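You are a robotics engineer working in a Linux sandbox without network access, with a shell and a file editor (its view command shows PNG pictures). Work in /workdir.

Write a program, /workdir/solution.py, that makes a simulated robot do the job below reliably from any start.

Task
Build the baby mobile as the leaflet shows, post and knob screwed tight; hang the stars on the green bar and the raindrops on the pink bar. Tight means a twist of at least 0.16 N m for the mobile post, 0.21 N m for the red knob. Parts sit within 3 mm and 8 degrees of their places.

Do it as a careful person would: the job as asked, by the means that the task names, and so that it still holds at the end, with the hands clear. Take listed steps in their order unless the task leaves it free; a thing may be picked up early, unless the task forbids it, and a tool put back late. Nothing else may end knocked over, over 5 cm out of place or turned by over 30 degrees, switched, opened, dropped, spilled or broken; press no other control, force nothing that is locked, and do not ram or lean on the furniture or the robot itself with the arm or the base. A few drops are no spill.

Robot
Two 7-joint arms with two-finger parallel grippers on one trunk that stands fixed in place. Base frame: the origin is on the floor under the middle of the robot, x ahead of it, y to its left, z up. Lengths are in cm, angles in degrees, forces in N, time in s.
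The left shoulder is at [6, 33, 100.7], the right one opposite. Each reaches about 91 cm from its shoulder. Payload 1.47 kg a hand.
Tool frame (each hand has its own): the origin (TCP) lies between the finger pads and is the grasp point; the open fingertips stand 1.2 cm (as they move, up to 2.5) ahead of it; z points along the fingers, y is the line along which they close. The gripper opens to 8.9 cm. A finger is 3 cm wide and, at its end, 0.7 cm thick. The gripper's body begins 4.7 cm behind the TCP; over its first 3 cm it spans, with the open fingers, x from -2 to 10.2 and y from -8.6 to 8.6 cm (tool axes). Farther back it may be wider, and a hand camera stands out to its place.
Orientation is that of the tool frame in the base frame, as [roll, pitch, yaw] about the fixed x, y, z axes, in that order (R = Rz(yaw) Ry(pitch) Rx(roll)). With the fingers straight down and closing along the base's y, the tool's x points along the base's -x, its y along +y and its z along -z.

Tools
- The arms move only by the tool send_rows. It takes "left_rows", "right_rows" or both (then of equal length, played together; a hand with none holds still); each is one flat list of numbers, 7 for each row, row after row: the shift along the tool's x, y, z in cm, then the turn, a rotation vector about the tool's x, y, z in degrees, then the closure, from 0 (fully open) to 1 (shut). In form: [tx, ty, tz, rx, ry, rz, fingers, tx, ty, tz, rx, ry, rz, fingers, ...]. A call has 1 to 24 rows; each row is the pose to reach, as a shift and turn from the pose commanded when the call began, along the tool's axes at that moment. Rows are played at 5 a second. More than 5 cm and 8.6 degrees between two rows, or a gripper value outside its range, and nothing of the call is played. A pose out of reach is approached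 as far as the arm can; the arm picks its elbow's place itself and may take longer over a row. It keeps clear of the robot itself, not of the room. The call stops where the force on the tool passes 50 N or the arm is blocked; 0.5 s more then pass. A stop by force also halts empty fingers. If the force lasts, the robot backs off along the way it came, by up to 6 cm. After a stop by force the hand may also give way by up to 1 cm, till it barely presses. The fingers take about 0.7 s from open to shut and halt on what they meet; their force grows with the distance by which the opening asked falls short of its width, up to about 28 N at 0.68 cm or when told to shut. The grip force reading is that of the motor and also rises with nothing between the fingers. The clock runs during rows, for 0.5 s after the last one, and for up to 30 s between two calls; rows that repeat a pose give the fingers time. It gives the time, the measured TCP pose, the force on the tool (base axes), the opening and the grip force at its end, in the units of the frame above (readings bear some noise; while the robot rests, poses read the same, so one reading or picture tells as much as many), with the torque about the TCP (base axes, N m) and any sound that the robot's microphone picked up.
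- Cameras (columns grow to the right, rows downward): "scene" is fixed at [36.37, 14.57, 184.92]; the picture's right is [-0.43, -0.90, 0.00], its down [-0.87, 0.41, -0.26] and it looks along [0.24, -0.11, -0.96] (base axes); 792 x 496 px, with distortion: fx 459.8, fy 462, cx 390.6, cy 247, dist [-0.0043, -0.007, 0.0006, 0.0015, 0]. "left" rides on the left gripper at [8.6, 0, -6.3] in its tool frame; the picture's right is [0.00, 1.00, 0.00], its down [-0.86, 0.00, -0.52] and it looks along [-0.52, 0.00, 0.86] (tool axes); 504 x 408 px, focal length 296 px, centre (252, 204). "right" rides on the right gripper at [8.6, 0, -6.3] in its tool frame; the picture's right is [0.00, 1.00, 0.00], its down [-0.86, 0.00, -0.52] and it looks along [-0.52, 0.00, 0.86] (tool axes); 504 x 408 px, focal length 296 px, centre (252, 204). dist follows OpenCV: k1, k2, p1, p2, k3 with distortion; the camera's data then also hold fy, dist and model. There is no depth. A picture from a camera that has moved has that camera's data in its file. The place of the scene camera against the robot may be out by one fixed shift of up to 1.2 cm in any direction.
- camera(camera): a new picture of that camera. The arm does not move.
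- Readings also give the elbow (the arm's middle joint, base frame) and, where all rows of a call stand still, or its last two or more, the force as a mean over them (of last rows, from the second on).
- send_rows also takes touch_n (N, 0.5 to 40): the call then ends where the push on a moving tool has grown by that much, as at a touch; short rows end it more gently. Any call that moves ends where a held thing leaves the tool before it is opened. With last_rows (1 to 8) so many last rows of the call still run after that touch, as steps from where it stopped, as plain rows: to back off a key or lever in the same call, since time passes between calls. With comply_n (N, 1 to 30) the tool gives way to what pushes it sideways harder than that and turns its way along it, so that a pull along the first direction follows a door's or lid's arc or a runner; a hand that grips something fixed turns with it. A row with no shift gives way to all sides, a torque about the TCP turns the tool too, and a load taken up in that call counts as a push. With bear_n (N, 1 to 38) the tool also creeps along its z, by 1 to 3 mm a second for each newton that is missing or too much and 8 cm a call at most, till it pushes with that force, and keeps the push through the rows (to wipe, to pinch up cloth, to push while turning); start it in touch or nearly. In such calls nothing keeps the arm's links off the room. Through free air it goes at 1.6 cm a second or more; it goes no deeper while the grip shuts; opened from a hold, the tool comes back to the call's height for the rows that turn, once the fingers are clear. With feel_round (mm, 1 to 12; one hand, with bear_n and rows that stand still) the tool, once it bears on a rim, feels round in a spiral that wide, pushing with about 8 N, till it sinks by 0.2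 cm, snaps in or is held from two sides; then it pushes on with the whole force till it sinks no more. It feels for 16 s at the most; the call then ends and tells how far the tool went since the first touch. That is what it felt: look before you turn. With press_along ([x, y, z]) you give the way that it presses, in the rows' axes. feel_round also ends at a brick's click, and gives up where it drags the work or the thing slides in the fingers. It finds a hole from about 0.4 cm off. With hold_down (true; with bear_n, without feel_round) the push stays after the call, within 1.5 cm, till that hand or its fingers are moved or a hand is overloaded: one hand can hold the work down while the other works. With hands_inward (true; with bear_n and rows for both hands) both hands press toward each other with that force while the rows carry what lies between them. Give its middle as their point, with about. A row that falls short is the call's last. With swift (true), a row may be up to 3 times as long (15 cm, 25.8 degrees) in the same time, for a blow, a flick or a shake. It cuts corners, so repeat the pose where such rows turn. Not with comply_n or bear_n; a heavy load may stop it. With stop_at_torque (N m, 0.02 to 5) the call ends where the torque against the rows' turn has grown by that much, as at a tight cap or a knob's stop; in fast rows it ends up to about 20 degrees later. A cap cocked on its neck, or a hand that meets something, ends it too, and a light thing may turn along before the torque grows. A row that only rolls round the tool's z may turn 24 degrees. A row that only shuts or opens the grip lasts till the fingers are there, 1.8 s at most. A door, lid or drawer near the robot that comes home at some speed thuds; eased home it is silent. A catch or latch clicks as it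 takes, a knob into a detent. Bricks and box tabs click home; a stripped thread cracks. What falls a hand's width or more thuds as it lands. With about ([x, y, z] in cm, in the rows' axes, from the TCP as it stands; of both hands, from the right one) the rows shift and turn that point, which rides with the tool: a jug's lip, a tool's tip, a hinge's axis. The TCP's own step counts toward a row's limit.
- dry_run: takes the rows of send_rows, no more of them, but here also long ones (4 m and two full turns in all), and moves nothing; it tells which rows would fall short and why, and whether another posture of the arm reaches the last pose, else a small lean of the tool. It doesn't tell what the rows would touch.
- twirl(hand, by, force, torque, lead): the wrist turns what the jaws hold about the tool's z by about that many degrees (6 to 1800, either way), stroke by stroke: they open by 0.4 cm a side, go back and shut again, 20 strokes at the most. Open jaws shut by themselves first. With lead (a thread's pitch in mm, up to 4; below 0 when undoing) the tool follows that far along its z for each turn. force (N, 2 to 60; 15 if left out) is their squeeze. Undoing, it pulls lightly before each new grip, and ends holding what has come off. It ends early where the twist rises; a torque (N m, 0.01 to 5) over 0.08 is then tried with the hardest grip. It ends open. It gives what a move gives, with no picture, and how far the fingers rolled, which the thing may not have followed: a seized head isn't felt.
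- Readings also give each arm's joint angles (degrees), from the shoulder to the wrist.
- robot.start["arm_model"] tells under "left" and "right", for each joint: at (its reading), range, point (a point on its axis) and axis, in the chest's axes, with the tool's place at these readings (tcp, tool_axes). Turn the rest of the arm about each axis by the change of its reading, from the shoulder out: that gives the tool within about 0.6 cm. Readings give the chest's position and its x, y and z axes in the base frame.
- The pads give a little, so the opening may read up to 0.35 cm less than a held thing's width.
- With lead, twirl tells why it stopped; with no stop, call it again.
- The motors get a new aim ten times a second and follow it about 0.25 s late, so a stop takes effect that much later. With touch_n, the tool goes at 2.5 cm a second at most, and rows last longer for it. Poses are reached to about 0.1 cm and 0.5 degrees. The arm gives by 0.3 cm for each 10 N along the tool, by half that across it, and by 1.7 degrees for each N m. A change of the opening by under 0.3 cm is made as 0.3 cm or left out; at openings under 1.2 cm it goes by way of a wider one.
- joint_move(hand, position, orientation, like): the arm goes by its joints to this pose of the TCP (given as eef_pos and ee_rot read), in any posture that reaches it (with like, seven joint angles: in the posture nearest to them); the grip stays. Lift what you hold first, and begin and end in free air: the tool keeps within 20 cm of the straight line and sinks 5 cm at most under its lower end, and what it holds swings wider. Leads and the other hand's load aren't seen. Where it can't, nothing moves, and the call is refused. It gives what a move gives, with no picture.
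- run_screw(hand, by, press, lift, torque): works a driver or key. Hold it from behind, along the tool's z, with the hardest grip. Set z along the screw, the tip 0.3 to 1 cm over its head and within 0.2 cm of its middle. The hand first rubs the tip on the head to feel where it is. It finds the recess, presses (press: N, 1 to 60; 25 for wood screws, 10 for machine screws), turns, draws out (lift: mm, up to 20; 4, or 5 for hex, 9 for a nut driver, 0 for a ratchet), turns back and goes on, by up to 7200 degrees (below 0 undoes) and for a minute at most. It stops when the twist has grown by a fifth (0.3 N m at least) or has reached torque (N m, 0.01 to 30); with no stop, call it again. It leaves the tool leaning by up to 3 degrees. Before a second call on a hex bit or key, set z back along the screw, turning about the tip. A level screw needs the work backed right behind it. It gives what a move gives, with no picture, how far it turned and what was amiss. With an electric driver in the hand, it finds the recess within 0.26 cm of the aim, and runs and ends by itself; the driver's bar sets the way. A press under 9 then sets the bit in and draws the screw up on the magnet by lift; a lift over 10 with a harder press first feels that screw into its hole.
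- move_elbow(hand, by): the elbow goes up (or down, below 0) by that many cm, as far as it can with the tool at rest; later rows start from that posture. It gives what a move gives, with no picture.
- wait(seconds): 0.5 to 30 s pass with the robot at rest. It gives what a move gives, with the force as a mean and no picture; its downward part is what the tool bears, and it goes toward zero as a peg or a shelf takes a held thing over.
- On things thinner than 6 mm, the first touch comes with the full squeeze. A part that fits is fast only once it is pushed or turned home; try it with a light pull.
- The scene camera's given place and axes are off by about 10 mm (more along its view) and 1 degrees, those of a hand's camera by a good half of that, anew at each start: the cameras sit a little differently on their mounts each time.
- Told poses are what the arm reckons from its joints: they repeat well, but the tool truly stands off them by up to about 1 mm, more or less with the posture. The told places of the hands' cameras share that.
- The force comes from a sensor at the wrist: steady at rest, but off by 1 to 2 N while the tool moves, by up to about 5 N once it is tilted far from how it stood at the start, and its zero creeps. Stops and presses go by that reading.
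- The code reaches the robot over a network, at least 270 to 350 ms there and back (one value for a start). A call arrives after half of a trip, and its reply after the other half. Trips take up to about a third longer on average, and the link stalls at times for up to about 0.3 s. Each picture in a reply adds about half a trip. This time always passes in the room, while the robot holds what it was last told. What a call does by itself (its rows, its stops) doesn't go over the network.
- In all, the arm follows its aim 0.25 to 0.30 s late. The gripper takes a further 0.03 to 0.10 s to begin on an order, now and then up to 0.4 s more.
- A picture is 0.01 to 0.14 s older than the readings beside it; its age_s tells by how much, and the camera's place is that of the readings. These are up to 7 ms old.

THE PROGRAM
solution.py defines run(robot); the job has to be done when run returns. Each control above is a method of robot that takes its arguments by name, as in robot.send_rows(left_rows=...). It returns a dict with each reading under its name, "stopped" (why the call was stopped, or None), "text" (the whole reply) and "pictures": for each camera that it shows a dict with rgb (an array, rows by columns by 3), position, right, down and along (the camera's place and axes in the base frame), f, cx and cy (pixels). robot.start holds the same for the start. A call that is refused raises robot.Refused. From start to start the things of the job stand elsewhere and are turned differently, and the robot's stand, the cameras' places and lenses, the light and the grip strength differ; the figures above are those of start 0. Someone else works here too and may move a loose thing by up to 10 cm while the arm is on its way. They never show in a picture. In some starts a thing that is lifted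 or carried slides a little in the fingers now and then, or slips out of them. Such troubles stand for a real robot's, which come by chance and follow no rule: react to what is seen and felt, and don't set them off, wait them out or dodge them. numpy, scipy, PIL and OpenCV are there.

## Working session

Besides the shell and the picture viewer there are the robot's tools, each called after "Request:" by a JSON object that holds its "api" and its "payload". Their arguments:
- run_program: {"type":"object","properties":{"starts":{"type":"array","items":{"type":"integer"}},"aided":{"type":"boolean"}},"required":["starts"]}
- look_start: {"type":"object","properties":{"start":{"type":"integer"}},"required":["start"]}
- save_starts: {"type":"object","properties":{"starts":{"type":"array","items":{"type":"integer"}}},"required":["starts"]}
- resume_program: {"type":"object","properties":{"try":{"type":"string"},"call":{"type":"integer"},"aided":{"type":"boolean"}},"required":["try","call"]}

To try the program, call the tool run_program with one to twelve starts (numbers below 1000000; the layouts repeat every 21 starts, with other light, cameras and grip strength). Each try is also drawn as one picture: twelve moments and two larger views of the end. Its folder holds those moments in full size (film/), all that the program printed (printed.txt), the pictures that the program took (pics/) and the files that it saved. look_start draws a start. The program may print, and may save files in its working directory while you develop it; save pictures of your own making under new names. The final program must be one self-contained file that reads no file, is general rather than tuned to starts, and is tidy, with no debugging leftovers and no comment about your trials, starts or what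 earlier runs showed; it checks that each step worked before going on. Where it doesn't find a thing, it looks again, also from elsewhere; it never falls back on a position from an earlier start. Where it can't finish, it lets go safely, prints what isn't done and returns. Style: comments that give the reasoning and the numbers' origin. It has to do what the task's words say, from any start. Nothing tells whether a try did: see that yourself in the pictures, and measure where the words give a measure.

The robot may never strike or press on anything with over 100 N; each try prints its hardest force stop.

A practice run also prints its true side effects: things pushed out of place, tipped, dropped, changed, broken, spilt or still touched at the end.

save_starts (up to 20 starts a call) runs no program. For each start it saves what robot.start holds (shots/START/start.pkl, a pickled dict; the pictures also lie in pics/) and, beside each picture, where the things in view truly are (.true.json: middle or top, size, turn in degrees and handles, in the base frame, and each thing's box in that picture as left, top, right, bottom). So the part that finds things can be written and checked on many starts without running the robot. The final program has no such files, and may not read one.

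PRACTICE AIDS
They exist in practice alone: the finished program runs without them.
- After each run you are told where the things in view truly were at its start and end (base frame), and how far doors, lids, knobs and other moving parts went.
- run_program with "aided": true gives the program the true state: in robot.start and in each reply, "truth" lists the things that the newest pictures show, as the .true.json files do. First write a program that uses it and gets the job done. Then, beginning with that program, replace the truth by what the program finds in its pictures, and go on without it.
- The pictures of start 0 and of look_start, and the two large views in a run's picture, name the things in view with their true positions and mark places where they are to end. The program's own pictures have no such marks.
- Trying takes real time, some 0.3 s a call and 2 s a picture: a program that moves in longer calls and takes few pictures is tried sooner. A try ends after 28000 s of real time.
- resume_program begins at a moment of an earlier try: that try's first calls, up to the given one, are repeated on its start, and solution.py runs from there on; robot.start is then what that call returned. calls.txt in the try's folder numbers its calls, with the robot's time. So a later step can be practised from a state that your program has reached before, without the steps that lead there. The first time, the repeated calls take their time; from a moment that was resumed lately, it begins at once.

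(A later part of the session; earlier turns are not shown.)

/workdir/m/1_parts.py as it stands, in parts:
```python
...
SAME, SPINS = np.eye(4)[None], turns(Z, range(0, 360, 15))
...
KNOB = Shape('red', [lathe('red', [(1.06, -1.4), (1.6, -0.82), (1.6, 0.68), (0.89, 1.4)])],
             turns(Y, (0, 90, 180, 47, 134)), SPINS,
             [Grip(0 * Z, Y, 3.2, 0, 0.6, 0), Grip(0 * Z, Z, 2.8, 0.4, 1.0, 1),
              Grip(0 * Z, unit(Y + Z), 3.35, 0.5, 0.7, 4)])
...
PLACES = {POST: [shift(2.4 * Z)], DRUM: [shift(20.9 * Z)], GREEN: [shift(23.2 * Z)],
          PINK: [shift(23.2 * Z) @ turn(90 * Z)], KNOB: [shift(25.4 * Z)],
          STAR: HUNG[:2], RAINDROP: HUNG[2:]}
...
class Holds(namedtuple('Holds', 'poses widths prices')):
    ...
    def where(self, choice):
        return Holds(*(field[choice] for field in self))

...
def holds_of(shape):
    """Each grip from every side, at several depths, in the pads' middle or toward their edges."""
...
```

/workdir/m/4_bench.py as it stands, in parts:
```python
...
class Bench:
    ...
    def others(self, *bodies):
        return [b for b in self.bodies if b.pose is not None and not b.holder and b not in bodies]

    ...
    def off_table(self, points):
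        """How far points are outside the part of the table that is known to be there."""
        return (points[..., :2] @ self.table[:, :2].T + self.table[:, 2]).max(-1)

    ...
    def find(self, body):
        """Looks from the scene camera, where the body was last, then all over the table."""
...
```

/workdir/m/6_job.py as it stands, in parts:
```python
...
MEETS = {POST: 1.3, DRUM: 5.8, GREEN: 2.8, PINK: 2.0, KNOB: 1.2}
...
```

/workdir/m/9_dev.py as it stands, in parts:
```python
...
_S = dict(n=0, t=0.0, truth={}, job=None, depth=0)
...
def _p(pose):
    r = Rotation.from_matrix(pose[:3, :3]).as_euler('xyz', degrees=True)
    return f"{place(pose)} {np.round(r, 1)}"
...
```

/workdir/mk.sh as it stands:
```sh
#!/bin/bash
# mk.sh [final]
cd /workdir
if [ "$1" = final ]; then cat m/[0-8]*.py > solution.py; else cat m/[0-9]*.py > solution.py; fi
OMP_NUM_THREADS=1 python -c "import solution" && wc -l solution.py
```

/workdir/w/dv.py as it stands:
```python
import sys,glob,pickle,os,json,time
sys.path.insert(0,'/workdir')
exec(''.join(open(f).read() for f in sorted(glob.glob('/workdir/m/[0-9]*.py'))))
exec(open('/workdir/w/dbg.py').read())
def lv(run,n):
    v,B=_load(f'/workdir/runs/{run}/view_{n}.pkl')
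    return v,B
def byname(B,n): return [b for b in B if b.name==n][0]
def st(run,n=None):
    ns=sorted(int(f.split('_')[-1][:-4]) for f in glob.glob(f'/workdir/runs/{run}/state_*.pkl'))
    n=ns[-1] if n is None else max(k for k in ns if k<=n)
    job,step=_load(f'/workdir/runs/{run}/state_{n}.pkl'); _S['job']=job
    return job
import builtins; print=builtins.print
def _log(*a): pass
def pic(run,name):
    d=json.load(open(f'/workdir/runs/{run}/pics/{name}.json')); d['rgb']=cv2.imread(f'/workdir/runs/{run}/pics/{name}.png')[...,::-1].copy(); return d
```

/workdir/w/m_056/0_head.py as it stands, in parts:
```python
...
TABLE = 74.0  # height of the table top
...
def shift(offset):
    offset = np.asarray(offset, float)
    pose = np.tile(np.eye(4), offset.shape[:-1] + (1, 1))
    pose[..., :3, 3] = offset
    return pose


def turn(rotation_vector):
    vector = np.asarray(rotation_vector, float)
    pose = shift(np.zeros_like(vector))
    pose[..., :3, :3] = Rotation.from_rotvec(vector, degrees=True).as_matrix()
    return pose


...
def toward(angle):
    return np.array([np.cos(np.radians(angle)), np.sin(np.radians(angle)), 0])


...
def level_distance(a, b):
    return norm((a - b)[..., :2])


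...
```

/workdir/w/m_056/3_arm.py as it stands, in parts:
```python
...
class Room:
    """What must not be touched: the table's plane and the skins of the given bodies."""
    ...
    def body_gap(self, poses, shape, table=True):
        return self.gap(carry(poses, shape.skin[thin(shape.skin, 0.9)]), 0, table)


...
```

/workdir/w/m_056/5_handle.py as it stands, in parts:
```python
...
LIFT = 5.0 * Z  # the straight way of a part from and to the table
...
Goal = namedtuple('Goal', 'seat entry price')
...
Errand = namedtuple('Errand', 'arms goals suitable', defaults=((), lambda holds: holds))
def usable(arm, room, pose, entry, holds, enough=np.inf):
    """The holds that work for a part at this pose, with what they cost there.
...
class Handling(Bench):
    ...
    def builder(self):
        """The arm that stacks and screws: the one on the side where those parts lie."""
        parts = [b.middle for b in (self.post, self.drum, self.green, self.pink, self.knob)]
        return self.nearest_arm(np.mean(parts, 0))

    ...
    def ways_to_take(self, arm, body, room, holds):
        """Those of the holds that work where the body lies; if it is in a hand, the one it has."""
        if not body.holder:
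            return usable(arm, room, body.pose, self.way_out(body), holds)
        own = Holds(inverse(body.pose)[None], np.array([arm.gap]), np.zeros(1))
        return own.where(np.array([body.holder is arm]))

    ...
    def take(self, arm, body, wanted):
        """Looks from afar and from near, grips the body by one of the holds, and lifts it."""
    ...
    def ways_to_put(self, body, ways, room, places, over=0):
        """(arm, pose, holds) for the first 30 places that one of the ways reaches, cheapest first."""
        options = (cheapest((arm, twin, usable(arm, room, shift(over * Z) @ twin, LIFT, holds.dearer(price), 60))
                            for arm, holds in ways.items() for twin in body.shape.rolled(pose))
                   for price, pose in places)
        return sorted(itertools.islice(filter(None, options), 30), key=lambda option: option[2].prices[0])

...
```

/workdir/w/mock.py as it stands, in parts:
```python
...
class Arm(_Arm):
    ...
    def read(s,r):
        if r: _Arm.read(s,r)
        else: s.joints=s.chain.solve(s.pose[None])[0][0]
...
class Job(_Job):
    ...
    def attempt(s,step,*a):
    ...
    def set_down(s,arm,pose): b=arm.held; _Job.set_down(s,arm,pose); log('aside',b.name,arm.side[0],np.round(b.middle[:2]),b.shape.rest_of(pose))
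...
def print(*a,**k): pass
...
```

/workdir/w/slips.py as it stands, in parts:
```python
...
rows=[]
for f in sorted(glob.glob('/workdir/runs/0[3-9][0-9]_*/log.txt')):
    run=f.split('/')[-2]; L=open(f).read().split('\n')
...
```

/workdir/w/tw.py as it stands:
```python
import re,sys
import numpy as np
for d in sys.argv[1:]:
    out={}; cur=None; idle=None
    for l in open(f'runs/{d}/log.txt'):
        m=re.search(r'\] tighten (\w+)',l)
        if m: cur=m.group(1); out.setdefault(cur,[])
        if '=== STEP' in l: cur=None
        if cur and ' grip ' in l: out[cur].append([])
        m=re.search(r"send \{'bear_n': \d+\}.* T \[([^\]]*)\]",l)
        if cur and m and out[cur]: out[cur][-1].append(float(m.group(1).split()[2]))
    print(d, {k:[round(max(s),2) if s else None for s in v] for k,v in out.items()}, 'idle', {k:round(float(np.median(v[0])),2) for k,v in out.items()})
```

```bash
cd /workdir; for d in runs/058*; do echo "== $d"; grep -E "INJECT|TROUBLE|REFUSED|Not done|Traceback" $d/log.txt | cut -c1-170 | head -24; done; python w/rad2.py '058*'
```

```text
== runs/058_start236
[314 576s] INJECT drop green bar row 12 from [51.78 27.48 81.93] [180.    0.   83.1]
[314 584s] TROUBLE the green bar slipped out of the fingers < send < play < travel < go < bring < stack
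[373 716s] INJECT drop green bar row 8 from [67.39 38.86 78.2 ] [-179.6    0.1   90. ]
[406 771s] INJECT drop green bar row 9 from [ 54.76   2.67 102.86] [-179.9    0.2    2.3]
[406 775s] TROUBLE the green bar slipped out of the fingers < send < feel < lower < stack
[778 1434s] INJECT drop star row 10 from [ 75.1  -25.42  81.72] [-179.5   -0.1  -19.2]
[778 1441s] TROUBLE the star slipped out of the fingers < send < play < travel < go < bring < hang
== runs/058_start237
== runs/058_start238
[397 752s] INJECT drop knob row 12 from [68.75 20.99 82.61] [-179.7   14.7   62.7]
[397 763s] TROUBLE the knob slipped out of the fingers < send < play < travel < go < bring < start_knob < screw
[416 810s] TROUBLE the knob cannot be taken as planned < take < move_aside < fetch < start_knob < screw
[464 909s] INJECT drop knob row 10 from [79.6  20.71 82.55] [179.9 -29.9 -76.3]
[464 918s] TROUBLE the knob slipped out of the fingers < send < play < travel < go < bring < start_knob < screw
[518 1034s] TROUBLE the knob slipped out of the fingers < send < play < travel < go < bring < start_knob < screw
[579 1150s] INJECT drop knob row 12 from [66.41 44.25 81.84] [-179.8  -59.7  -56.9]
[579 1158s] TROUBLE the knob slipped out of the fingers < send < play < travel < go < bring < start_knob < screw
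[1085 2094s] INJECT drop raindrop row 8 from [60.09 -6.46 91.73] [-89.4 -74.6 -10.8]
[1085 2099s] TROUBLE the raindrop slipped out of the fingers < send < feel < hang
== runs/058_start239
[355 689s] INJECT drop drum row 1 from [ 54.3   -4.88 103.55] [-179.8    0.   -32. ]
[355 694s] TROUBLE the drum slipped out of the fingers < send < play < line < settle < lower < stack
[455 920s] TROUBLE the drum is nowhere to be seen < find < locate_both < stack
[560 1166s] TROUBLE the drum is nowhere to be seen < find < locate_both < stack
[652 1384s] TROUBLE the drum is nowhere to be seen < find < locate_both < stack
[740 1591s] TROUBLE the drum is nowhere to be seen < find < locate_both < stack
[841 1827s] TROUBLE the drum is nowhere to be seen < find < locate_both < stack
[939 2050s] TROUBLE the drum is nowhere to be seen < find < locate_both < stack
[1038 2277s] TROUBLE the drum is nowhere to be seen < find < locate_both < stack
[1147 2524s] TROUBLE the drum is nowhere to be seen < find < locate_both < stack
[1234 2722s] TROUBLE the drum is out of reach < free < free < move_aside < fetch < stack
[1235 2731s] TROUBLE the drum is out of reach < free < free < move_aside < fetch < stack
[1336 2974s] TROUBLE the drum is nowhere to be seen < find < locate_both < stack
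[1428 3189s] TROUBLE the drum is nowhere to be seen < find < locate_both < stack
[1515 3399s] TROUBLE the drum is nowhere to be seen < find < locate_both < stack
[1619 3637s] TROUBLE the drum is nowhere to be seen < find < locate_both < stack
Not done: stacking the drum, stacking the green bar, stacking the pink bar, screwing the knob tight, hanging the first star, hanging the second star, hanging the first ra
== runs/058_start240
[92 223s] TROUBLE the fingers did not get the star < take < move_aside < clear_away < make_room
[179 392s] INJECT drop knob row 12 from [83.22 -0.13 82.28] [179.5 -44.7   0.1]
[179 399s] TROUBLE the knob slipped out of the fingers < send < play < travel < go < set_down < move_aside < clear_away < make_room
[221 488s] INJECT drop post row 5 from [72.09 16.86 82.16] [-179.5    3.2    9.9]
[221 493s] TROUBLE the post slipped out of the fingers < send < play < travel < go < set_down < move_aside < fetch < start_post < screw
[558 1113s] TROUBLE the knob is not where it was < sight < take < move_aside < fetch < start_knob < screw
[617 1239s] INJECT drop knob row 12 from [65.26 11.55 82.44] [179.7 -59.8 -41.6]
[617 1247s] TROUBLE the knob slipped out of the fingers < send < play < travel < go < bring < start_knob < screw
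[660 1368s] TROUBLE the left arm has no free way < travel < go < set_down < move_aside < fetch < start_knob < screw
[663 1401s] TROUBLE the left arm has no free way < travel < go < set_down < move_aside < fetch < start_knob < screw
[666 1436s] TROUBLE the left arm has no free way < travel < go < set_down < move_aside < fetch < start_knob < screw
[685 1534s] INJECT drop knob row 12 from [ 32.98  56.04 103.67] [179.8   0.1  38.7]
[685 1552s] TROUBLE the knob slipped out of the fingers < send < play < travel < go < set_down < move_aside < fetch < start_knob < screw
[750 1706s] TROUBLE the left arm has no free way < travel < go < look_at < inspect < find < locate_both < screw
[815 1892s] TROUBLE the left arm has no free way < travel < go < look_at < inspect < find < locate_both < screw
[894 2115s] TROUBLE the left arm has no free way < travel < go < look_at < inspect < find < locate_both < screw
[962 2305s] TROUBLE the left arm has no free way < travel < go < look_at < inspect < find < locate_both < screw
[1028 2496s] TROUBLE the left arm has no free way < travel < go < look_at < inspect < find < locate_both < screw
[1107 2722s] TROUBLE the left arm has no free way < travel < go < look_at < inspect < find < locate_both < screw
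[1174 2901s] TROUBLE the left arm has no free way < travel < go < look_at < inspect < find < locate_both < screw
[1264 3155s] TROUBLE the left arm has no free way < travel < go < look_at < inspect < find < locate_both < screw
[1374 3470s] TROUBLE the knob is nowhere to be seen < find < locate_both < screw
Not done: screwing the knob tight, hanging the first star, hanging the second star, hanging the first raindrop, hanging the second raindrop, the last check.
== runs/058_start242
[124 281s] TROUBLE the post slipped out of the fingers < send < play < travel < go < set_down < move_aside < fetch < start_post < screw
[498 890s] INJECT drop knob row 3 from [78.73 15.53 82.73] [179.7 -14.7 -42.3]
[498 894s] TROUBLE the knob slipped out of the fingers < send < play < travel < go < bring < start_knob < screw
[532 966s] INJECT drop knob row 12 from [63.73 16.4  82.35] [179.9 -14.8 -88. ]
[532 975s] TROUBLE the knob slipped out of the fingers < send < play < travel < go < bring < start_knob < screw
== runs/058_start243
[147 341s] INJECT drop post row 3 from [57.3   4.05 76.97] [-179.9    3.2  -72.8]
[147 345s] TROUBLE the post slipped out of the fingers < send < play < line < take < move_aside < fetch < start_post < screw
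[179 412s] TROUBLE the post slipped out of the fingers < send < play < line < take < move_aside < fetch < start_post < screw
[486 992s] TROUBLE the pink bar slipped out of the fingers < send < play < travel < go < bring < stack
[519 1052s] INJECT drop pink bar row 12 from [62.26 46.58 82.2 ] [179.9 -44.7  14.7]
[519 1060s] TROUBLE the pink bar slipped out of the fingers < send < play < travel < go < turn_over < stack
[865 1690s] INJECT drop star row 12 from [71.21 -1.45 97.71] [114.3 -56.9 174. ]
[866 1697s] TROUBLE the star met the end of its peg < hang
[892 1750s] TROUBLE the star slipped out of the fingers < send < play < travel < go < bring < hang
[1229 2425s] TROUBLE the raindrop slipped out of the fingers < send < play < travel < go < bring < hang
== runs/058_start244
[261 524s] INJECT drop knob row 8 from [67.29  9.12 82.19] [179.6 -29.9  75. ]
[261 529s] TROUBLE the knob slipped out of the fingers < send < feel < set_down < move_aside < clear_away < make_room
[451 839s] INJECT drop drum row 6 from [72.02 17.57 81.76] [-179.8    0.4   32. ]
[451 846s] TROUBLE the drum slipped out of the fingers < send < play < travel < go < bring < stack
[593 1122s] TROUBLE the knob slipped out of the fingers < send < play < travel < go < bring < start_knob < screw
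[697 1344s] INJECT drop knob row 2 from [ 55.32  -0.56 103.64] [179.7  35.5 123. ]
[697 1347s] TROUBLE the knob slipped out of the fingers < send < feel < lower < start_knob < screw
[809 1603s] TROUBLE the knob is nowhere to be seen < find < locate_both < screw
[905 1825s] TROUBLE the knob is nowhere to be seen < find < locate_both < screw
[1001 2047s] TROUBLE the knob is nowhere to be seen < find < locate_both < screw
[1112 2306s] TROUBLE the knob is nowhere to be seen < find < locate_both < screw
[1206 2526s] TROUBLE the knob is nowhere to be seen < find < locate_both < screw
[1300 2742s] TROUBLE the knob is nowhere to be seen < find < locate_both < screw
[1406 2992s] TROUBLE the knob is nowhere to be seen < find < locate_both < screw
[1500 3208s] TROUBLE the knob is nowhere to be seen < find < locate_both < screw
[1594 3426s] TROUBLE the knob is nowhere to be seen < find < locate_both < screw
[1700 3678s] TROUBLE the knob is nowhere to be seen < find < locate_both < screw
[1796 3900s] TROUBLE the knob is nowhere to be seen < find < locate_both < screw
[1892 4120s] TROUBLE the knob is nowhere to be seen < find < locate_both < screw
[1998 4370s] TROUBLE the knob is nowhere to be seen < find < locate_both < screw
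Not done: screwing the knob tight, hanging the first star, hanging the second star, hanging the first raindrop, hanging the second raindrop, the last check.
== runs/058_start245
[78 187s] INJECT drop post row 12 from [65.05 31.27 84.5 ] [-171.2  -89.7  -99.2]
[458 852s] INJECT drop knob row 1 from [71.89 20.09 82.45] [179.9   0.4 -15. ]
[458 858s] TROUBLE the knob slipped out of the fingers < send < play < travel < go < bring < start_knob < screw
[492 939s] INJECT drop knob row 9 from [67.57 28.03 82.02] [-179.8   35.8  -90.1]
[492 945s] TROUBLE the knob slipped out of the fingers < send < feel < set_down < move_aside < fetch < start_knob < screw
[536 1055s] INJECT drop knob row 0 from [67.2  32.28 77.24] [180. -29. -72.]
[536 1059s] TROUBLE the knob slipped out of the fingers < send < play < line < take < move_aside < fetch < start_knob < screw
== runs/058_start246
[336 645s] TROUBLE the drum slipped out of the fingers < send < play < travel < go < bring < stack
[472 903s] INJECT drop knob row 11 from [49.68  4.39 82.33] [-179.9  -14.4   28.5]
[472 915s] TROUBLE the knob slipped out of the fingers < send < play < travel < go < bring < start_knob < screw
[1021 1917s] TROUBLE the raindrop slipped out of the fingers < send < play < travel < go < bring < hang
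== runs/058_start247
[639 1192s] INJECT drop star row 12 from [ 62.59 -14.87  97.27] [-80.7 -90.    0. ]
[640 1199s] TROUBLE the star met the end of its peg < hang
== runs/058_start248
[123 273s] INJECT drop post row 0 from [59.97 54.86 97.49] [-179.8    0.1   29.9]
[123 278s] TROUBLE the post slipped out of the fingers < send < play < travel < go < bring < start_post < screw
[374 713s] INJECT drop drum row 4 from [61.61  5.01 98.65] [179.7   0.5 -30.2]
[405 805s] TROUBLE the drum catches on the post < lower < stack
[788 1528s] INJECT drop star row 12 from [ 68.83 -11.66  97.36] [-65.  -56.7  -6.1]
[789 1534s] TROUBLE the star met the end of its peg < hang
[800 1551s] INJECT drop star row 1 from [ 66.41 -12.07 100.06] [-74.7 -52.5   3.1]
[800 1558s] TROUBLE the star slipped out of the fingers < send < play < line < settle < hang
058_start236 0 star +0.08 t1 y0 star -0.11 t1 y0 rain +0.13 t1 y0 rain +0.09 t0 y0 
058_start237 0 star +0.09 t2 y0 star -0.10 t2 y0 rain +0.03 t1 y0 rain -0.04 t2 y0 
058_start238 0 star -0.02 t0 y0 star -0.03 t1 y0 rain -0.08 t2 y0 rain -0.08 t0 y0 
058_start242 0 star -0.08 t1 y0 star +0.12 t1 y0 rain -0.03 t1 y1 rain +0.01 t3 y0 
058_start243 0 star +0.09 t1 y0 star +0.02 t1 y0 rain +0.09 t1 y0 rain -0.01 t1 y0 
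058_start245 0 star +0.05 t2 y1 star -0.12 t2 y0 rain -0.03 t0 y0 rain -0.12 t1 y0 
058_start246 0 star +0.07 t1 y0 star +0.03 t1 y0 rain -0.05 t0 y0 rain -0.03 t1 y0 
058_start247 0 star -0.04 t1 y0 star -0.12 t3 y1 rain +0.07 t0 y0 rain -0.04 t1 y1 
058_start248 0 star -0.22 t2 y0 star +0.03 t1 y0 rain +0.05 t0 y-1 rain +0.06 t2 y0 
36 -0.006666666666666666 0.08069145624606802 0.0 0.027777777777777776
```

```bash
cd /workdir; awk '/^\[617 /,/^\[700 /' runs/058_start240/log.txt | cut -c1-220 | head -70
```

```text
[617 1239s] INJECT drop knob row 12 from [65.26 11.55 82.44] [179.7 -59.8 -41.6]
[617 1247s]    SOUND ['heard: thud']
[617 1247s] TROUBLE the knob slipped out of the fingers < send < play < travel < go < bring < start_knob < screw
Trying again: the knob slipped out of the fingers.
[617 1247s] withdraw left
[619 1252s] withdraw right
[619 1252s] === STEP 8 screw knob  0.21
[619 1252s] find foot
[633 1281s]   believe foot True sup 0.89 n 1122 [55.98 -2.11 74.02] [ 0.1 -0.3 -0.8]  err [-0.03 -0.01 -0.03] tyaw 174.0 ttilt 0
[633 1281s] find knob
[644 1313s]   believe knob True sup 0.95 n 108 [75.6  18.65 75.62] [-180.    46.   162.6]  err [-0.2   0.05  0.12] tyaw -32.0 ttilt 133
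[644 1313s] start_knob knob 
[644 1313s] move_aside knob 
[644 1313s] take left knob 
[648 1351s]   believe knob True sup 0.92 n 60 [75.6  18.6  75.62] [-180.    46.   160.9]  err [-0.2  -0.    0.12] tyaw -32.0 ttilt 133
[651 1355s]   believe knob True sup 0.96 n 126 [75.61 18.61 75.62] [-180.    46.   163.4]  err [-0.19  0.01  0.12] tyaw -32.0 ttilt 133
[657 1364s]   grip left True 3.18/3.2 26.8 [75.83 19.07 78.23] [168.7 -14.8  -3.1] F [-1.2  0.7 -0.2]
[660 1368s] set_down left 
[660 1368s]   no route [ 68.24 -11.98  82.53] [151.8 -56.8  24.2]
[660 1368s]    slow route 28
[660 1368s] TROUBLE the left arm has no free way < travel < go < set_down < move_aside < fetch < start_knob < screw
Trying again: the left arm has no free way.
[660 1368s] withdraw left
[661 1399s] withdraw right
[661 1399s] === STEP 8 screw knob  0.21
[661 1399s] start_knob knob 
[663 1401s]   believe knob True sup 0.75 n 48 [-1.15  0.    2.79] [  -8.8  -29.6 -162.6] held err [-0.38  0.02 -0.27] tyaw -32.0 ttilt 132
[663 1401s]   in hand [-0.86  0.    2.52] [  -8.5  -28.8 -162.8] first [-0.99 -0.01  2.65] [  -9.5  -32.1 -162.2] err [-0.15  0.07  0.06] tyaw -32.0 ttilt 132
[663 1401s] move_aside knob 
[663 1401s] set_down left 
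[663 1401s]   no route [ 68.24 -11.98  82.53] [151.8 -56.8  24.2]
[663 1401s]    slow route 30
[663 1401s] TROUBLE the left arm has no free way < travel < go < set_down < move_aside < fetch < start_knob < screw
Trying again: the left arm has no free way.
[663 1401s] withdraw left
[664 1434s] withdraw right
[664 1434s] === STEP 8 screw knob  0.21
[664 1434s] start_knob knob 
[666 1436s]   believe knob True sup 0.77 n 48 [-1.21  0.01  2.88] [ -10.   -33.2 -161.9] held err [-0.4  -0.11 -0.38] tyaw -32.0 ttilt 132
[666 1436s]   in hand [-0.86  0.    2.52] [  -8.5  -28.8 -162.8] first [-0.99 -0.01  2.65] [  -9.5  -32.1 -162.2] err [-0.14 -0.04  0.04] tyaw -32.0 ttilt 132
[666 1436s] move_aside knob 
[666 1436s] set_down left 
[666 1436s]   no route [ 68.24 -11.98  82.53] [151.8 -56.8  24.2]
[666 1436s]    slow route 29
[666 1436s] TROUBLE the left arm has no free way < travel < go < set_down < move_aside < fetch < start_knob < screw
Trying again: the left arm has no free way.
[666 1436s] withdraw left
[667 1470s] withdraw right
[667 1470s] === STEP 8 screw knob  0.21
[667 1470s] find foot
[679 1495s]   believe foot True sup 0.91 n 978 [56.   -2.1  74.04] [ 0.1 -0.3 -0.8]  err [-0.01 -0.   -0.01] tyaw 174.0 ttilt 0
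[679 1495s] start_knob knob 
[681 1504s]   believe knob True sup 0.80 n 49 [-1.03  0.01  2.72] [  -9.   -30.2 -162.5] held err [-0.21 -0.22 -0.15] tyaw 10.0 ttilt 149
[681 1504s]   in hand [-0.86  0.    2.52] [  -8.5  -28.8 -162.8] first [-0.99 -0.01  2.65] [  -9.5  -32.1 -162.2] err [-0.09 -0.1   0.05] tyaw 10.0 ttilt 149
[681 1504s] move_aside knob 
[681 1504s] set_down left 
[684 1534s]    slow route 13
[685 1534s] INJECT drop knob row 12 from [ 32.98  56.04 103.67] [179.8   0.1  38.7]
[685 1552s]    SOUND ['heard: thud']
[685 1552s] TROUBLE the knob slipped out of the fingers < send < play < travel < go < set_down < move_aside < fetch < start_knob < screw
Trying again: the knob slipped out of the fingers.
[685 1552s] withdraw left
[685 1552s] withdraw right
[685 1552s] === STEP 8 screw knob  0.21
[685 1552s] find knob
[689 1558s]   believe knob None
[695 1572s]   believe knob None
[702 1586s]   believe knob None
[708 1600s]   believe knob None
[714 1612s]   believe knob None
```

```bash
cd /workdir; sed -i "s#0\[3-9\]\[0-9\]_\*/log.txt#0[3-9][0-9]_*/log.txt#" w/slips.py; OMP_NUM_THREADS=1 timeout 550 python w/slips.py | grep -v 058_ | cut -c1-170
```

```text
pink bar  h   4.9 032_start109 2098 at [65. 35.] edge -11 mob 26 moved [-0.  0.] dt 3 line < take < move_aside < f
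green bar h   4.9 046_start164  285 at [53. 33.] edge -4 mob 29 moved [0. 0.] dt 3 line < take < fetch < stack
green bar h   5.0 050_start193   71 at [61. 23.] edge -8 mob 30 moved [-1. -3.] dt 6 go set_down < move_aside < c
pink bar  h   5.1 053_start201  455 at [63. 53.] edge -9 mob 37 moved [-1. -0.] dt 4 line < take < fetch < stack
green bar h   5.1 043_start170  502 at [67. 47.] edge -9 mob 26 moved [-0. -0.] dt 4 line < take < fetch < stack
green bar h   5.1 043_start160   70 at [54. 13.] edge -6 mob 29 moved [1. 0.] dt 4 line < take < move_aside < c
pink bar  h   5.1 032_start109 1455 at [65. 35.] edge -11 mob 26 moved [-0.  0.] dt 3 line < take < move_aside < f
pink bar  h   5.1 032_start109 1565 at [65. 35.] edge -11 mob 26 moved [-0.  0.] dt 4 line < take < move_aside < f
pink bar  h   5.3 049_start183  117 at [77. 17.] edge -29 mob 19 moved [-0.  0.] dt 5 go set_down < move_aside < c
pink bar  h   6.4 053_start206  502 at [65. 28.] edge -16 mob 24 moved [-4.  3.] dt 10 go bring < stack
pink bar  h   7.3 046_start162   92 at [74. 20.] edge -26 mob 19 moved [ 2. -1.] dt 6 go set_down < move_aside < c
green bar h   9.5 046_start164  315 at [58. 28.] edge -10 mob 23 moved [-4.  4.] dt 7 go bring < stack
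green bar h   9.7 053_start201  387 at [67. 36.] edge -14 mob 21 moved [-4.  6.] dt 7 go bring < stack
green bar h  11.0 042_start144  398 at [58. 18.] edge -9 mob 16 moved [-4.  6.] dt 7 go bring < stack
pink bar  h  12.4 049_start187  344 at [70. 30.] edge -14 mob 25 moved [-2.  3.] dt 10 go bring < stack
pink bar  h  13.5 046_start161  476 at [66. 31.] edge -18 mob 35 moved [-1.  4.] dt 9 go bring < stack
pink bar  h  14.5 032_start109  421 at [67. 33.] edge -13 mob 25 moved [-2. -3.] dt 8 go bring < stack
pink bar  h  23.7 046_start162  401 at [89. 36.] edge -30 mob 41 moved [  2. -10.] dt 12 go bring < stack
knob      h   3.8 049_start187  131 at [65. 25.] edge -11 mob 20 moved [12. -8.] dt 13 feel < set_down < move_aside
knob      h   3.9 042_start141  565 at [50.  5.] edge -2 mob 9 moved [-1. -1.] dt 3 line < take < move_aside < f
knob      h   4.6 046_start162  471 at [50.  5.] edge -2 mob 11 moved [ 2. -5.] dt 3 line < take < move_aside < f
knob      h   4.7 050_start191  488 at [75. 31.] edge -16 mob 13 moved [ 1. -1.] dt 3 line < take < move_aside < f
knob      h   4.9 030_start101  445 at [63. 34.] edge -14 mob 28 moved [-4.  1.] dt 9 go set_down < move_aside < f
knob      h   4.9 046_start171  460 at [63. 25.] edge -14 mob 27 moved [5. 2.] dt 4 line < take < fetch < start_
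knob      h   5.0 032_start109  186 at [60. 55.] edge -5 mob 46 moved [-6. -9.] dt 19 feel < set_down < move_aside
knob      h   5.0 050_start193  178 at [63. 48.] edge -10 mob 43 moved None dt 11 go set_down < move_aside < c
knob      h   5.0 042_start138  597 at [72. 35.] edge -18 mob 22 moved [ 0. -1.] dt 4 line < take < fetch < start_
knob      h   5.1 042_start148  331 at [65. 30.] edge -17 mob 26 moved [-7. -7.] dt 5 go set_down < move_aside < f
knob      h   7.7 046_start162  507 at [60. 34.] edge -11 mob 28 moved None dt 12 go set_down < move_aside < f
knob      h  12.0 049_start182  581 at [70. 19.] edge -22 mob 25 moved [-3. -5.] dt 8 go bring < start_thread < sc
knob      h  13.1 043_start156  405 at [63. 39.] edge -15 mob 34 moved [ 14. -26.] dt 7 go bring < start_thread < sc
knob      h  18.6 049_start182  636 at [62. 20.] edge -14 mob 22 moved [-11.   5.] dt 8 go bring < start_thread < sc
knob      h  22.7 049_start187  510 at [63. 28.] edge -9 mob 22 moved None dt 8 go bring < start_thread < sc
knob      h  23.1 043_start152  463 at [61. 25.] edge -12 mob 22 moved [  4. -14.] dt 8 go bring < start_thread < sc
foot      h  -0.1 042_start138  179 at [74.  6.] edge -21 mob 0 moved [ 2. -1.] dt 6 feel < slide_foot < place_fo
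foot      h   0.1 042_start138  149 at [78.  3.] edge -25 mob 0 moved [ 0. -0.] dt 5 feel < slide_foot < place_fo
post      h   3.9 053_start205  123 at [76. 36.] edge -27 mob 37 moved [ 1. -3.] dt 7 go set_down < move_aside < f
post      h   4.0 053_start206   72 at [80. 11.] edge -31 mob 19 moved [ 2. -7.] dt 7 go set_down < move_aside < f
post      h   5.0 032_start123  143 at [62. 50.] edge -13 mob 47 moved [0. 1.] dt 3 line < take < move_aside < f
post      h   5.0 041_start137  176 at [60. 53.] edge -6 mob 54 moved [-0.  0.] dt 4 line < take < move_aside < f
post      h   5.1 053_start206  125 at [60. 55.] edge -12 mob 50 moved [-0.  0.] dt 4 line < take < move_aside < f
post      h   5.1 046_start162  137 at [79. 31.] edge -30 mob 31 moved [-0.  0.] dt 4 go set_down < move_aside < f
post      h   5.1 046_start171  136 at [62. 25.] edge -14 mob 28 moved [-0.  0.] dt 3 line < take < move_aside < f
post      h   5.3 050_start196   93 at [60. 15.] edge -11 mob 5 moved None dt 10 go set_down < move_aside < f
post      h   6.8 046_start165   94 at [83. 17.] edge -35 mob 28 moved [ 8. -2.] dt 7 go set_down < move_aside < f
post      h   7.3 032_start112   71 at [60. 16.] edge -11 mob 22 moved [ 3. -1.] dt 5 go set_down < move_aside < c
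post      h   8.0 041_start137  127 at [83. 23.] edge -34 mob 36 moved [ 6. -6.] dt 7 go set_down < move_aside < f
post      h   8.1 041_start137  240 at [60. 41.] edge -11 mob 43 moved [0. 8.] dt 15 go bring < start_thread < sc
raindrop  h   3.5 050_start200  882 at [ 58. -31.] edge -10 mob 31 moved [ 1. -2.] dt 8 go bring < hang
raindrop  h   4.7 049_start179  962 at [ 73. -23.] edge -25 mob 27 moved [ 0. -0.] dt 4 line < take < fetch < hang
raindrop  h   4.9 043_start160  967 at [ 72. -30.] edge -23 mob 32 moved [2. 0.] dt 4 line < take < fetch < hang
raindrop  h   4.9 046_start164 1052 at [53. -1.] edge -4 mob 15 moved [ 1. -2.] dt 8 go bring < hang
raindrop  h   4.9 053_start202  974 at [ 72. -30.] edge -23 mob 32 moved [0. 0.] dt 4 line < take < fetch < hang
raindrop  h   4.9 032_start112  771 at [ 55. -36.] edge -6 mob 37 moved [ 0. -0.] dt 4 line < take < fetch < hang
raindrop  h  10.7 049_start188  760 at [ 54. -13.] edge -5 mob 21 moved None dt 9 go bring < hang
raindrop  h  11.8 049_start180  905 at [ 59. -26.] edge -5 mob 43 moved [ 5. -4.] dt 9 go bring < hang
raindrop  h  12.5 053_start205 1013 at [ 63. -13.] edge -14 mob 16 moved [3. 7.] dt 12 go bring < hang
raindrop  h  14.2 042_start138 1081 at [66. -2.] edge -13 mob 16 moved [-4. -5.] dt 17 go bring < hang
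raindrop  h  14.8 046_start161 1079 at [ 59. -21.] edge -11 mob 19 moved [-3.  8.] dt 11 go bring < hang
raindrop  h  15.4 030_start101 1029 at [ 60. -11.] edge -11 mob 16 moved [5. 6.] dt 26 line < settle < hang
raindrop  h  15.4 053_start207  899 at [ 68. -11.] edge -19 mob 16 moved [11.  6.] dt 21 line < settle < hang
raindrop  h  15.4 046_start167  829 at [ 64. -10.] edge -15 mob 16 moved [-9.  5.] dt 11 go bring < hang
raindrop  h  15.4 043_start153  799 at [57. -7.] edge -8 mob 16 moved [-2.  6.] dt 17 go bring < hang
drum      h   3.0 050_start191  222 at [75.  4.] edge -17 mob 19 moved [4. 6.] dt 6 go set_down < move_aside < c
drum      h   3.5 046_start161  150 at [76. -2.] edge -28 mob 20 moved [ 3. -7.] dt 7 go set_down < move_aside < c
drum      h   4.1 049_start183  173 at [81. 22.] edge -32 mob 25 moved [ 2. -7.] dt 7 go set_down < move_aside < c
drum      h   4.5 053_start203  156 at [66. 14.] edge -17 mob 19 moved [ 4. -5.] dt 8 go set_down < move_aside < c
drum      h   4.8 049_start182  362 at [65. 23.] edge -17 mob 26 moved [-0. -1.] dt 26 go set_down < move_aside < f
drum      h  10.8 053_start206  374 at [68. 23.] edge -20 mob 19 moved [-0.  4.] dt 8 go bring < stack
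drum      h  11.4 049_start182  393 at [64. 15.] edge -16 mob 19 moved [1. 4.] dt 9 go bring < stack
drum      h  12.4 049_start179  318 at [67. 17.] edge -18 mob 20 moved [1. 4.] dt 10 go bring < stack
star      h   4.1 053_start208  733 at [ 66. -19.] edge -17 mob 25 moved [ 2. -2.] dt 7 go bring < hang
star      h   4.7 053_start206  966 at [ 59. -11.] edge -10 mob 16 moved [ 0. -0.] dt 4 line < take < fetch < hang
star      h   4.9 042_start138  865 at [ 63. -17.] edge -10 mob 32 moved [3. 1.] dt 17 go set_down < move_aside < f
star      h   4.9 050_start200  668 at [ 59. -22.] edge -11 mob 22 moved [ 1. -0.] dt 4 line < take < fetch < hang
star      h   4.9 030_start101  721 at [ 59. -11.] edge -11 mob 17 moved [0. 0.] dt 4 line < take < fetch < hang
star      h   4.9 050_start195  617 at [ 57. -17.] edge -8 mob 27 moved [0. 0.] dt 4 line < take < fetch < hang
star      h   5.0 032_start112  587 at [ 72. -31.] edge -23 mob 35 moved [ 1. -0.] dt 22 go set_down < move_aside < f
star      h   5.0 049_start183  779 at [ 59. -10.] edge -10 mob 17 moved [ 5. -0.] dt 4 line < take < fetch < hang
star      h   8.4 049_start179  774 at [ 64. -32.] edge -16 mob 32 moved [  8. -10.] dt 8 go bring < hang
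star      h   9.5 053_start202  685 at [ 63. -19.] edge -15 mob 18 moved [-3.  3.] dt 9 go bring < hang
star      h  11.7 032_start119  681 at [ 57. -19.] edge -8 mob 20 moved [-5.  7.] dt 10 go bring < hang
star      h  12.9 032_start119  713 at [ 58. -21.] edge -9 mob 21 moved [-5.  3.] dt 10 go bring < hang
star      h  15.5 049_start182 1060 at [ 58. -19.] edge -9 mob 17 moved None dt 11 go bring < hang
star      h  16.7 043_start153  652 at [61. -5.] edge -12 mob 14 moved [-4. -8.] dt 25 feel < hang
star      h  17.6 049_start180  739 at [60.  1.] edge -7 mob 16 moved [11. -5.] dt 23 go bring < hang
```

```bash
cd /workdir; grep -H "/3.35" runs/058*/log.txt | cut -c1-200; python w/tw.py $(ls runs | grep 058_) | cut -c1-220
```

```text
058_start236 {'post': [0.04, 0.05, 0.04, 0.04, 0.26], 'knob': [0.02, 0.03, 0.02, 0.02, 0.02, 0.02, 0.03, 0.02, 0.28]} idle {'post': 0.04, 'knob': 0.02}
058_start237 {'post': [0.02, 0.02, 0.02, 0.02, 0.03, 0.23], 'knob': [0.03, 0.02, 0.02, 0.02, 0.02, 0.01, 0.02, 0.02, 0.28]} idle {'post': 0.02, 'knob': 0.02}
058_start238 {'post': [0.03, 0.04, 0.03, 0.03, 0.24], 'knob': [0.01, 0.01, 0.01, 0.0, 0.01, 0.0, 0.01, 0.02, 0.28, 0.24, 0.26]} idle {'post': 0.03, 'knob': 0.0}
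058_start239 {'post': [0.04, 0.03, 0.04, 0.04, 0.25]} idle {'post': 0.03}
058_start240 {'post': [0.04, 0.03, 0.04, 0.04, 0.24]} idle {'post': 0.03}
058_start242 {'post': [0.03, 0.03, 0.03, 0.02, 0.22, 0.2, 0.23], 'knob': [0.03, 0.03, 0.03, 0.02, 0.03, 0.03, 0.03, 0.03, 0.29]} idle {'post': 0.03, 'knob': 0.03}
058_start243 {'post': [0.04, 0.03, 0.03, 0.03, 0.04, 0.24], 'knob': [0.04, 0.03, 0.02, 0.02, 0.03, 0.02, 0.03, 0.03, 0.35]} idle {'post': 0.04, 'knob': 0.03}
058_start244 {'post': [0.04, 0.04, 0.04, 0.04, 0.26]} idle {'post': 0.04}
058_start245 {'post': [0.03, 0.03, 0.04, 0.03, 0.04, 0.24], 'knob': [0.03, 0.03, 0.03, 0.01, 0.02, 0.01, 0.02, 0.02, 0.27, 0.35]} idle {'post': 0.03, 'knob': 0.03}
058_start246 {'post': [0.03, 0.04, 0.03, 0.05, 0.03, 0.23, 0.22, 0.25], 'knob': [0.02, 0.02, 0.02, 0.01, 0.01, 0.02, 0.01, 0.02, 0.26, 0.26]} idle {'post': 0.03, 'knob': 0.01}
058_start247 {'post': [0.03, 0.05, 0.03, 0.04, 0.25], 'knob': [0.04, 0.03, 0.02, 0.03, 0.02, 0.04, 0.04, 0.03, 0.28, 0.32]} idle {'post': 0.03, 'knob': 0.03}
058_start248 {'post': [0.03, 0.04, 0.04, 0.03, 0.21, 0.2, 0.25], 'knob': [0.04, 0.03, 0.03, 0.03, 0.03, 0.04, 0.03, 0.04, 0.31]} idle {'post': 0.03, 'knob': 0.03}
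```

```bash
cd /workdir; grep -n "STEP 8" runs/058_start247/log.txt runs/058_start237/log.txt; cat > w/exp_far.py <<'E'
def far_places(job, d):
    arm = job.builder
    out = []
    for b in (20, 12, 28, 5):
        for rest in (3, 4):
            for yaw in (90, 270, 80, 100):
                spot = arm.chain.shoulder * (X + Y) + d * toward(b) + TABLE * Z
                pose = shift(spot) @ turn((b + yaw) * Z) @ KNOB.rests[rest]
                if job.off_table(spot) < -8 and Room(job.others(job.knob)).body_gap(pose[None], KNOB, False)[0] > 3.5:
                    out.append((0.0, pose))
    return out
def stash(job, d):
    knob = job.knob
    for _ in range(4):
        if not knob.sure: job.find(knob)
        room = Room(job.others(knob))
        ways = {job.builder: job.ways_to_take(job.builder, knob, room, holds_of(KNOB))}
        options = job.ways_to_put(knob, ways, room, far_places(job, d))
        _log('EXP options', len(options), [o[2].widths[0] for o in options[:5]])
        if options:
            arm, pose, holds = options[0]
            if not knob.holder: job.take(arm, knob, holds)
            job.set_down(arm, pose)
            return True
        d -= 1
    return False
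if 'OFFLINE' not in globals():
    _S['from'] = 0; _S['step'] = 7
    for d in (85, 85):
        job.attempt(stash, job, d)
        job.knob.sure = False
        _log('EXP stashed', _p(job.knob.pose), level_distance(job.knob.middle, job.builder.chain.shoulder))
        goals = [Goal(PLACES[KNOB][0] @ spin, (MEETS[KNOB] + 1.5) * Z, 0) for spin in SPINS[::2]]
        job.attempt(job.fetch, job.knob, Errand(job.arms, goals, from_above))
        _log('EXP fetched')
        job.attempt(job.move_aside, job.knob, Errand([job.builder]))
    job.attempt(job.screw, job.knob, job.start_knob, 0.21)
    _log('EXP done')
E
cat > w/t_far.py <<'E'
exec(open('/workdir/w/dv.py').read())
OFFLINE=1
exec(open('/workdir/w/exp_far.py').read())
for run,n in ((sys.argv[1],int(sys.argv[2])),):
    job=st(run,n); knob=job.knob; room=Room(job.others(knob))
    ways={job.builder: job.ways_to_take(job.builder, knob, room, holds_of(KNOB))}
    for d in (86,85,84,83):
        P=far_places(job,d); o=job.ways_to_put(knob,ways,room,P)
        print(d,len(P),len(o),[x[2].widths[0] for x in o[:5]], [np.unique(usable(job.builder,room,x[1],LIFT,holds_of(KNOB)).widths) for x in o[:5]])
E
n=$(grep "STEP 8" runs/058_start247/log.txt | head -1 | sed 's/\[\([0-9]*\).*/\1/'); OMP_NUM_THREADS=1 python w/t_far.py 058_start247 $n; sed -n "${n}p" runs/058_start247/calls.txt; ls runs/058_start247/state_*
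```

```text
runs/058_start247/log.txt:169:[382 742s] === STEP 8 screw knob  0.21
runs/058_start237/log.txt:174:[404 771s] === STEP 8 screw knob  0.21
86 16 0 [] []
85 16 0 [] []
84 24 0 [] []
83 24 3 [np.float64(3.2), np.float64(3.2), np.float64(3.2)] [array([3.2 , 3.35]), array([3.2 , 3.35]), array([3.2 , 3.35])]
382 742.0 s camera
runs/058_start247/state_0.pkl
runs/058_start247/state_105.pkl
runs/058_start247/state_279.pkl
runs/058_start247/state_314.pkl
runs/058_start247/state_347.pkl
runs/058_start247/state_382.pkl
runs/058_start247/state_50.pkl
runs/058_start247/state_586.pkl
runs/058_start247/state_641.pkl
runs/058_start247/state_662.pkl
runs/058_start247/state_754.pkl
runs/058_start247/state_76.pkl
runs/058_start247/state_822.pkl
runs/058_start247/state_916.pkl
```

```bash
cd /workdir; cat > w/e4.py <<'E'
s=open('/workdir/w/exp_far.py').read()
s=s.replace("for rest in (3, 4):","for rest in ((3, 4) if d > 75 else (1,)):")
i=s.index("    for d in (85, 85):")
s=s[:i]+'''    def bevel(job):
        knob = job.knob
        if not knob.sure: job.find(knob)
        holds = holds_of(KNOB); holds = holds.where(holds.widths == 3.35)
        holds = job.ways_to_take(job.builder, knob, Room(job.others(knob)), holds)
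        _log('EXP bevel holds', holds.count)
        if holds.count and not knob.holder: job.take(job.builder, knob, holds)
    for d in (83, 66):
        job.attempt(stash, job, d)
        job.knob.sure = False
        _log('EXP stashed', _p(job.knob.pose), level_distance(job.knob.middle, job.builder.chain.shoulder))
        job.attempt(bevel, job)
        goals = [Goal(PLACES[KNOB][0] @ spin, (MEETS[KNOB] + 1.5) * Z, 0) for spin in SPINS[::2]]
        job.attempt(job.fetch, job.knob, Errand(job.arms, goals, from_above))
        _log('EXP fetched')
    job.attempt(job.screw, job.knob, job.start_knob, 0.21)
    _log('EXP done')
'''
s=s.replace("        ways = {job.builder: job.ways_to_take(job.builder, knob, room, holds_of(KNOB))}","        ways = {a: job.ways_to_take(a, knob, room, holds_of(KNOB)) for a in job.arms}")
open('/workdir/w/exp_far.py','w').write(s)
E
python w/e4.py; echo '{"views":1,"resume":["/workdir/runs/058_start247/state_382.pkl"],"exp":"/workdir/w/exp_far.py"}' > w/cfg.json; ./mk.sh
```

```text
2623 solution.py
```

Request:
{"api": "resume_program", "payload": {"try": "058_start247", "call": 382, "aided": true}}

```text
start 247: the program ran to its end; ended at 1504 s after 377 calls; force stops 0; side effects: none; picture: runs/059_start247/film.png
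truly, at the start (base frame, cm): mobile foot middle [67.2, 1.5, 75.9], turned -100.0 degrees; mobile drum middle [77.8, 16.1, 75.5], turned -112.0 degrees; green cross bar middle [52.9, 33.4, 74.8], turned -86.0 degrees; pink cross bar middle [59.4, 29.7, 74.8], turned -94.0 degrees; wooden star middle [55.2, -14.5, 74.8], turned -92.0 degrees; wooden star middle [77.9, -22.9, 74.8], turned -124.0 degrees; wooden raindrop middle [59.2, -27.0, 74.8], turned -113.0 degrees; wooden raindrop middle [75.4, -11.9, 74.8], turned -79.0 degrees; mobile post middle [82.7, 28.5, 75.6], turned 156.0 degrees; red knob middle [71.5, 40.1, 75.4], turned 167.0 degrees
truly, at the end (base frame, cm): mobile foot middle [59.6, 2.8, 75.9], turned -103.0 degrees; mobile drum middle [59.6, 2.8, 94.9], turned -149.0 degrees; green cross bar middle [59.6, 2.8, 97.2], turned -35.0 degrees; pink cross bar middle [59.6, 2.8, 97.2], turned -126.0 degrees; wooden star middle [55.2, -14.5, 74.8], turned -92.0 degrees; wooden star middle [77.9, -22.9, 74.8], turned -124.0 degrees; wooden raindrop middle [59.2, -27.0, 74.8], turned -113.0 degrees; wooden raindrop middle [65.1, -37.5, 74.8], turned -30.0 degrees; mobile post middle [59.6, 2.8, 87.8], turned -177.0 degrees; red knob middle [59.6, 2.8, 99.4], turned -104.0 degrees
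```

```bash
cd /workdir && grep -E "EXP|/3.35|TROUBLE" runs/059_start247/log.txt | head -30; ./mk.sh final; wc -l solution.py; python -c "import ast;ast.parse(open('solution.py').read())"; diff solution.py w/final_057.py
```

```text
[382 742s] EXP options 3 [np.float64(3.2), np.float64(3.2), np.float64(3.2)]
[398 771s] TROUBLE the left arm has no free way < travel < go < set_down < stash
[399 775s] EXP options 0 []
[399 775s] EXP options 9 [np.float64(3.07), np.float64(3.07), np.float64(3.07), np.float64(3.07), np.float64(3.07)]
[409 796s] EXP stashed [83.36 59.85 75.36] [ 0.   0.  -2.6] 81.89394752031554
[422 826s] EXP bevel holds 0
[440 858s] EXP fetched
[440 858s] EXP options 0 []
[440 858s] EXP options 0 []
[440 858s] EXP options 0 []
[440 858s] EXP options 0 []
[440 858s] EXP stashed [-0.81 -0.    2.26] [171.4 -29.1  17.2] 33.70261918660321
[444 873s] TROUBLE the right arm did not arrive: out of reach < play < travel < go < look_at < inspect < find < bevel
[456 902s] TROUBLE the right arm did not arrive: out of reach < play < travel < go < look_at < inspect < find < bevel
[462 922s] TROUBLE the right arm did not arrive: out of reach < play < travel < go < look_at < inspect < find < bevel
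[472 947s] TROUBLE the right arm did not arrive: out of reach < play < travel < go < look_at < inspect < find < bevel
[481 968s] TROUBLE the right arm did not arrive: out of reach < play < travel < go < look_at < inspect < find < bevel
[490 991s] TROUBLE the right arm did not arrive: out of reach < play < travel < go < look_at < inspect < find < bevel
[499 1013s] TROUBLE the right arm did not arrive: out of reach < play < travel < go < look_at < inspect < find < bevel
[508 1036s] TROUBLE the right arm did not arrive: it fell short < play < travel < go < look_at < inspect < find < bevel
[518 1061s] TROUBLE the right arm did not arrive: out of reach < play < travel < go < look_at < inspect < find < bevel
[527 1084s] TROUBLE the right arm did not arrive: out of reach < play < travel < go < look_at < inspect < find < bevel
[529 1088s] TROUBLE the right arm did not arrive: out of reach < play < travel < park < find < bevel
[531 1091s] TROUBLE the right arm did not arrive: out of reach < play < travel < park < find < bevel
[533 1094s] TROUBLE the right arm did not arrive: out of reach < play < travel < park < find < bevel
[535 1096s] TROUBLE the right arm did not arrive: out of reach < play < travel < park < find < bevel
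[545 1120s] TROUBLE the right arm did not arrive: out of reach < play < travel < go < look_at < inspect < find < bevel
[577 1188s] EXP fetched
[759 1504s] EXP done
2476 solution.py
2476 solution.py
279c279
< # The knob also lies still on either of its two bevels, and can be gripped across them.
---
> # The knob also lies still on either of its two bevels.
282,283c282
<              [Grip(0 * Z, Y, 3.2, 0, 0.6, 0), Grip(0 * Z, Z, 2.8, 0.4, 1.0, 1),
<               Grip(0 * Z, unit(Y + Z), 3.35, 0.5, 0.7, 4)])
---
>              [Grip(0 * Z, Y, 3.2, 0, 0.6, 0), Grip(0 * Z, Z, 2.8, 0.4, 1.0, 1)])
```

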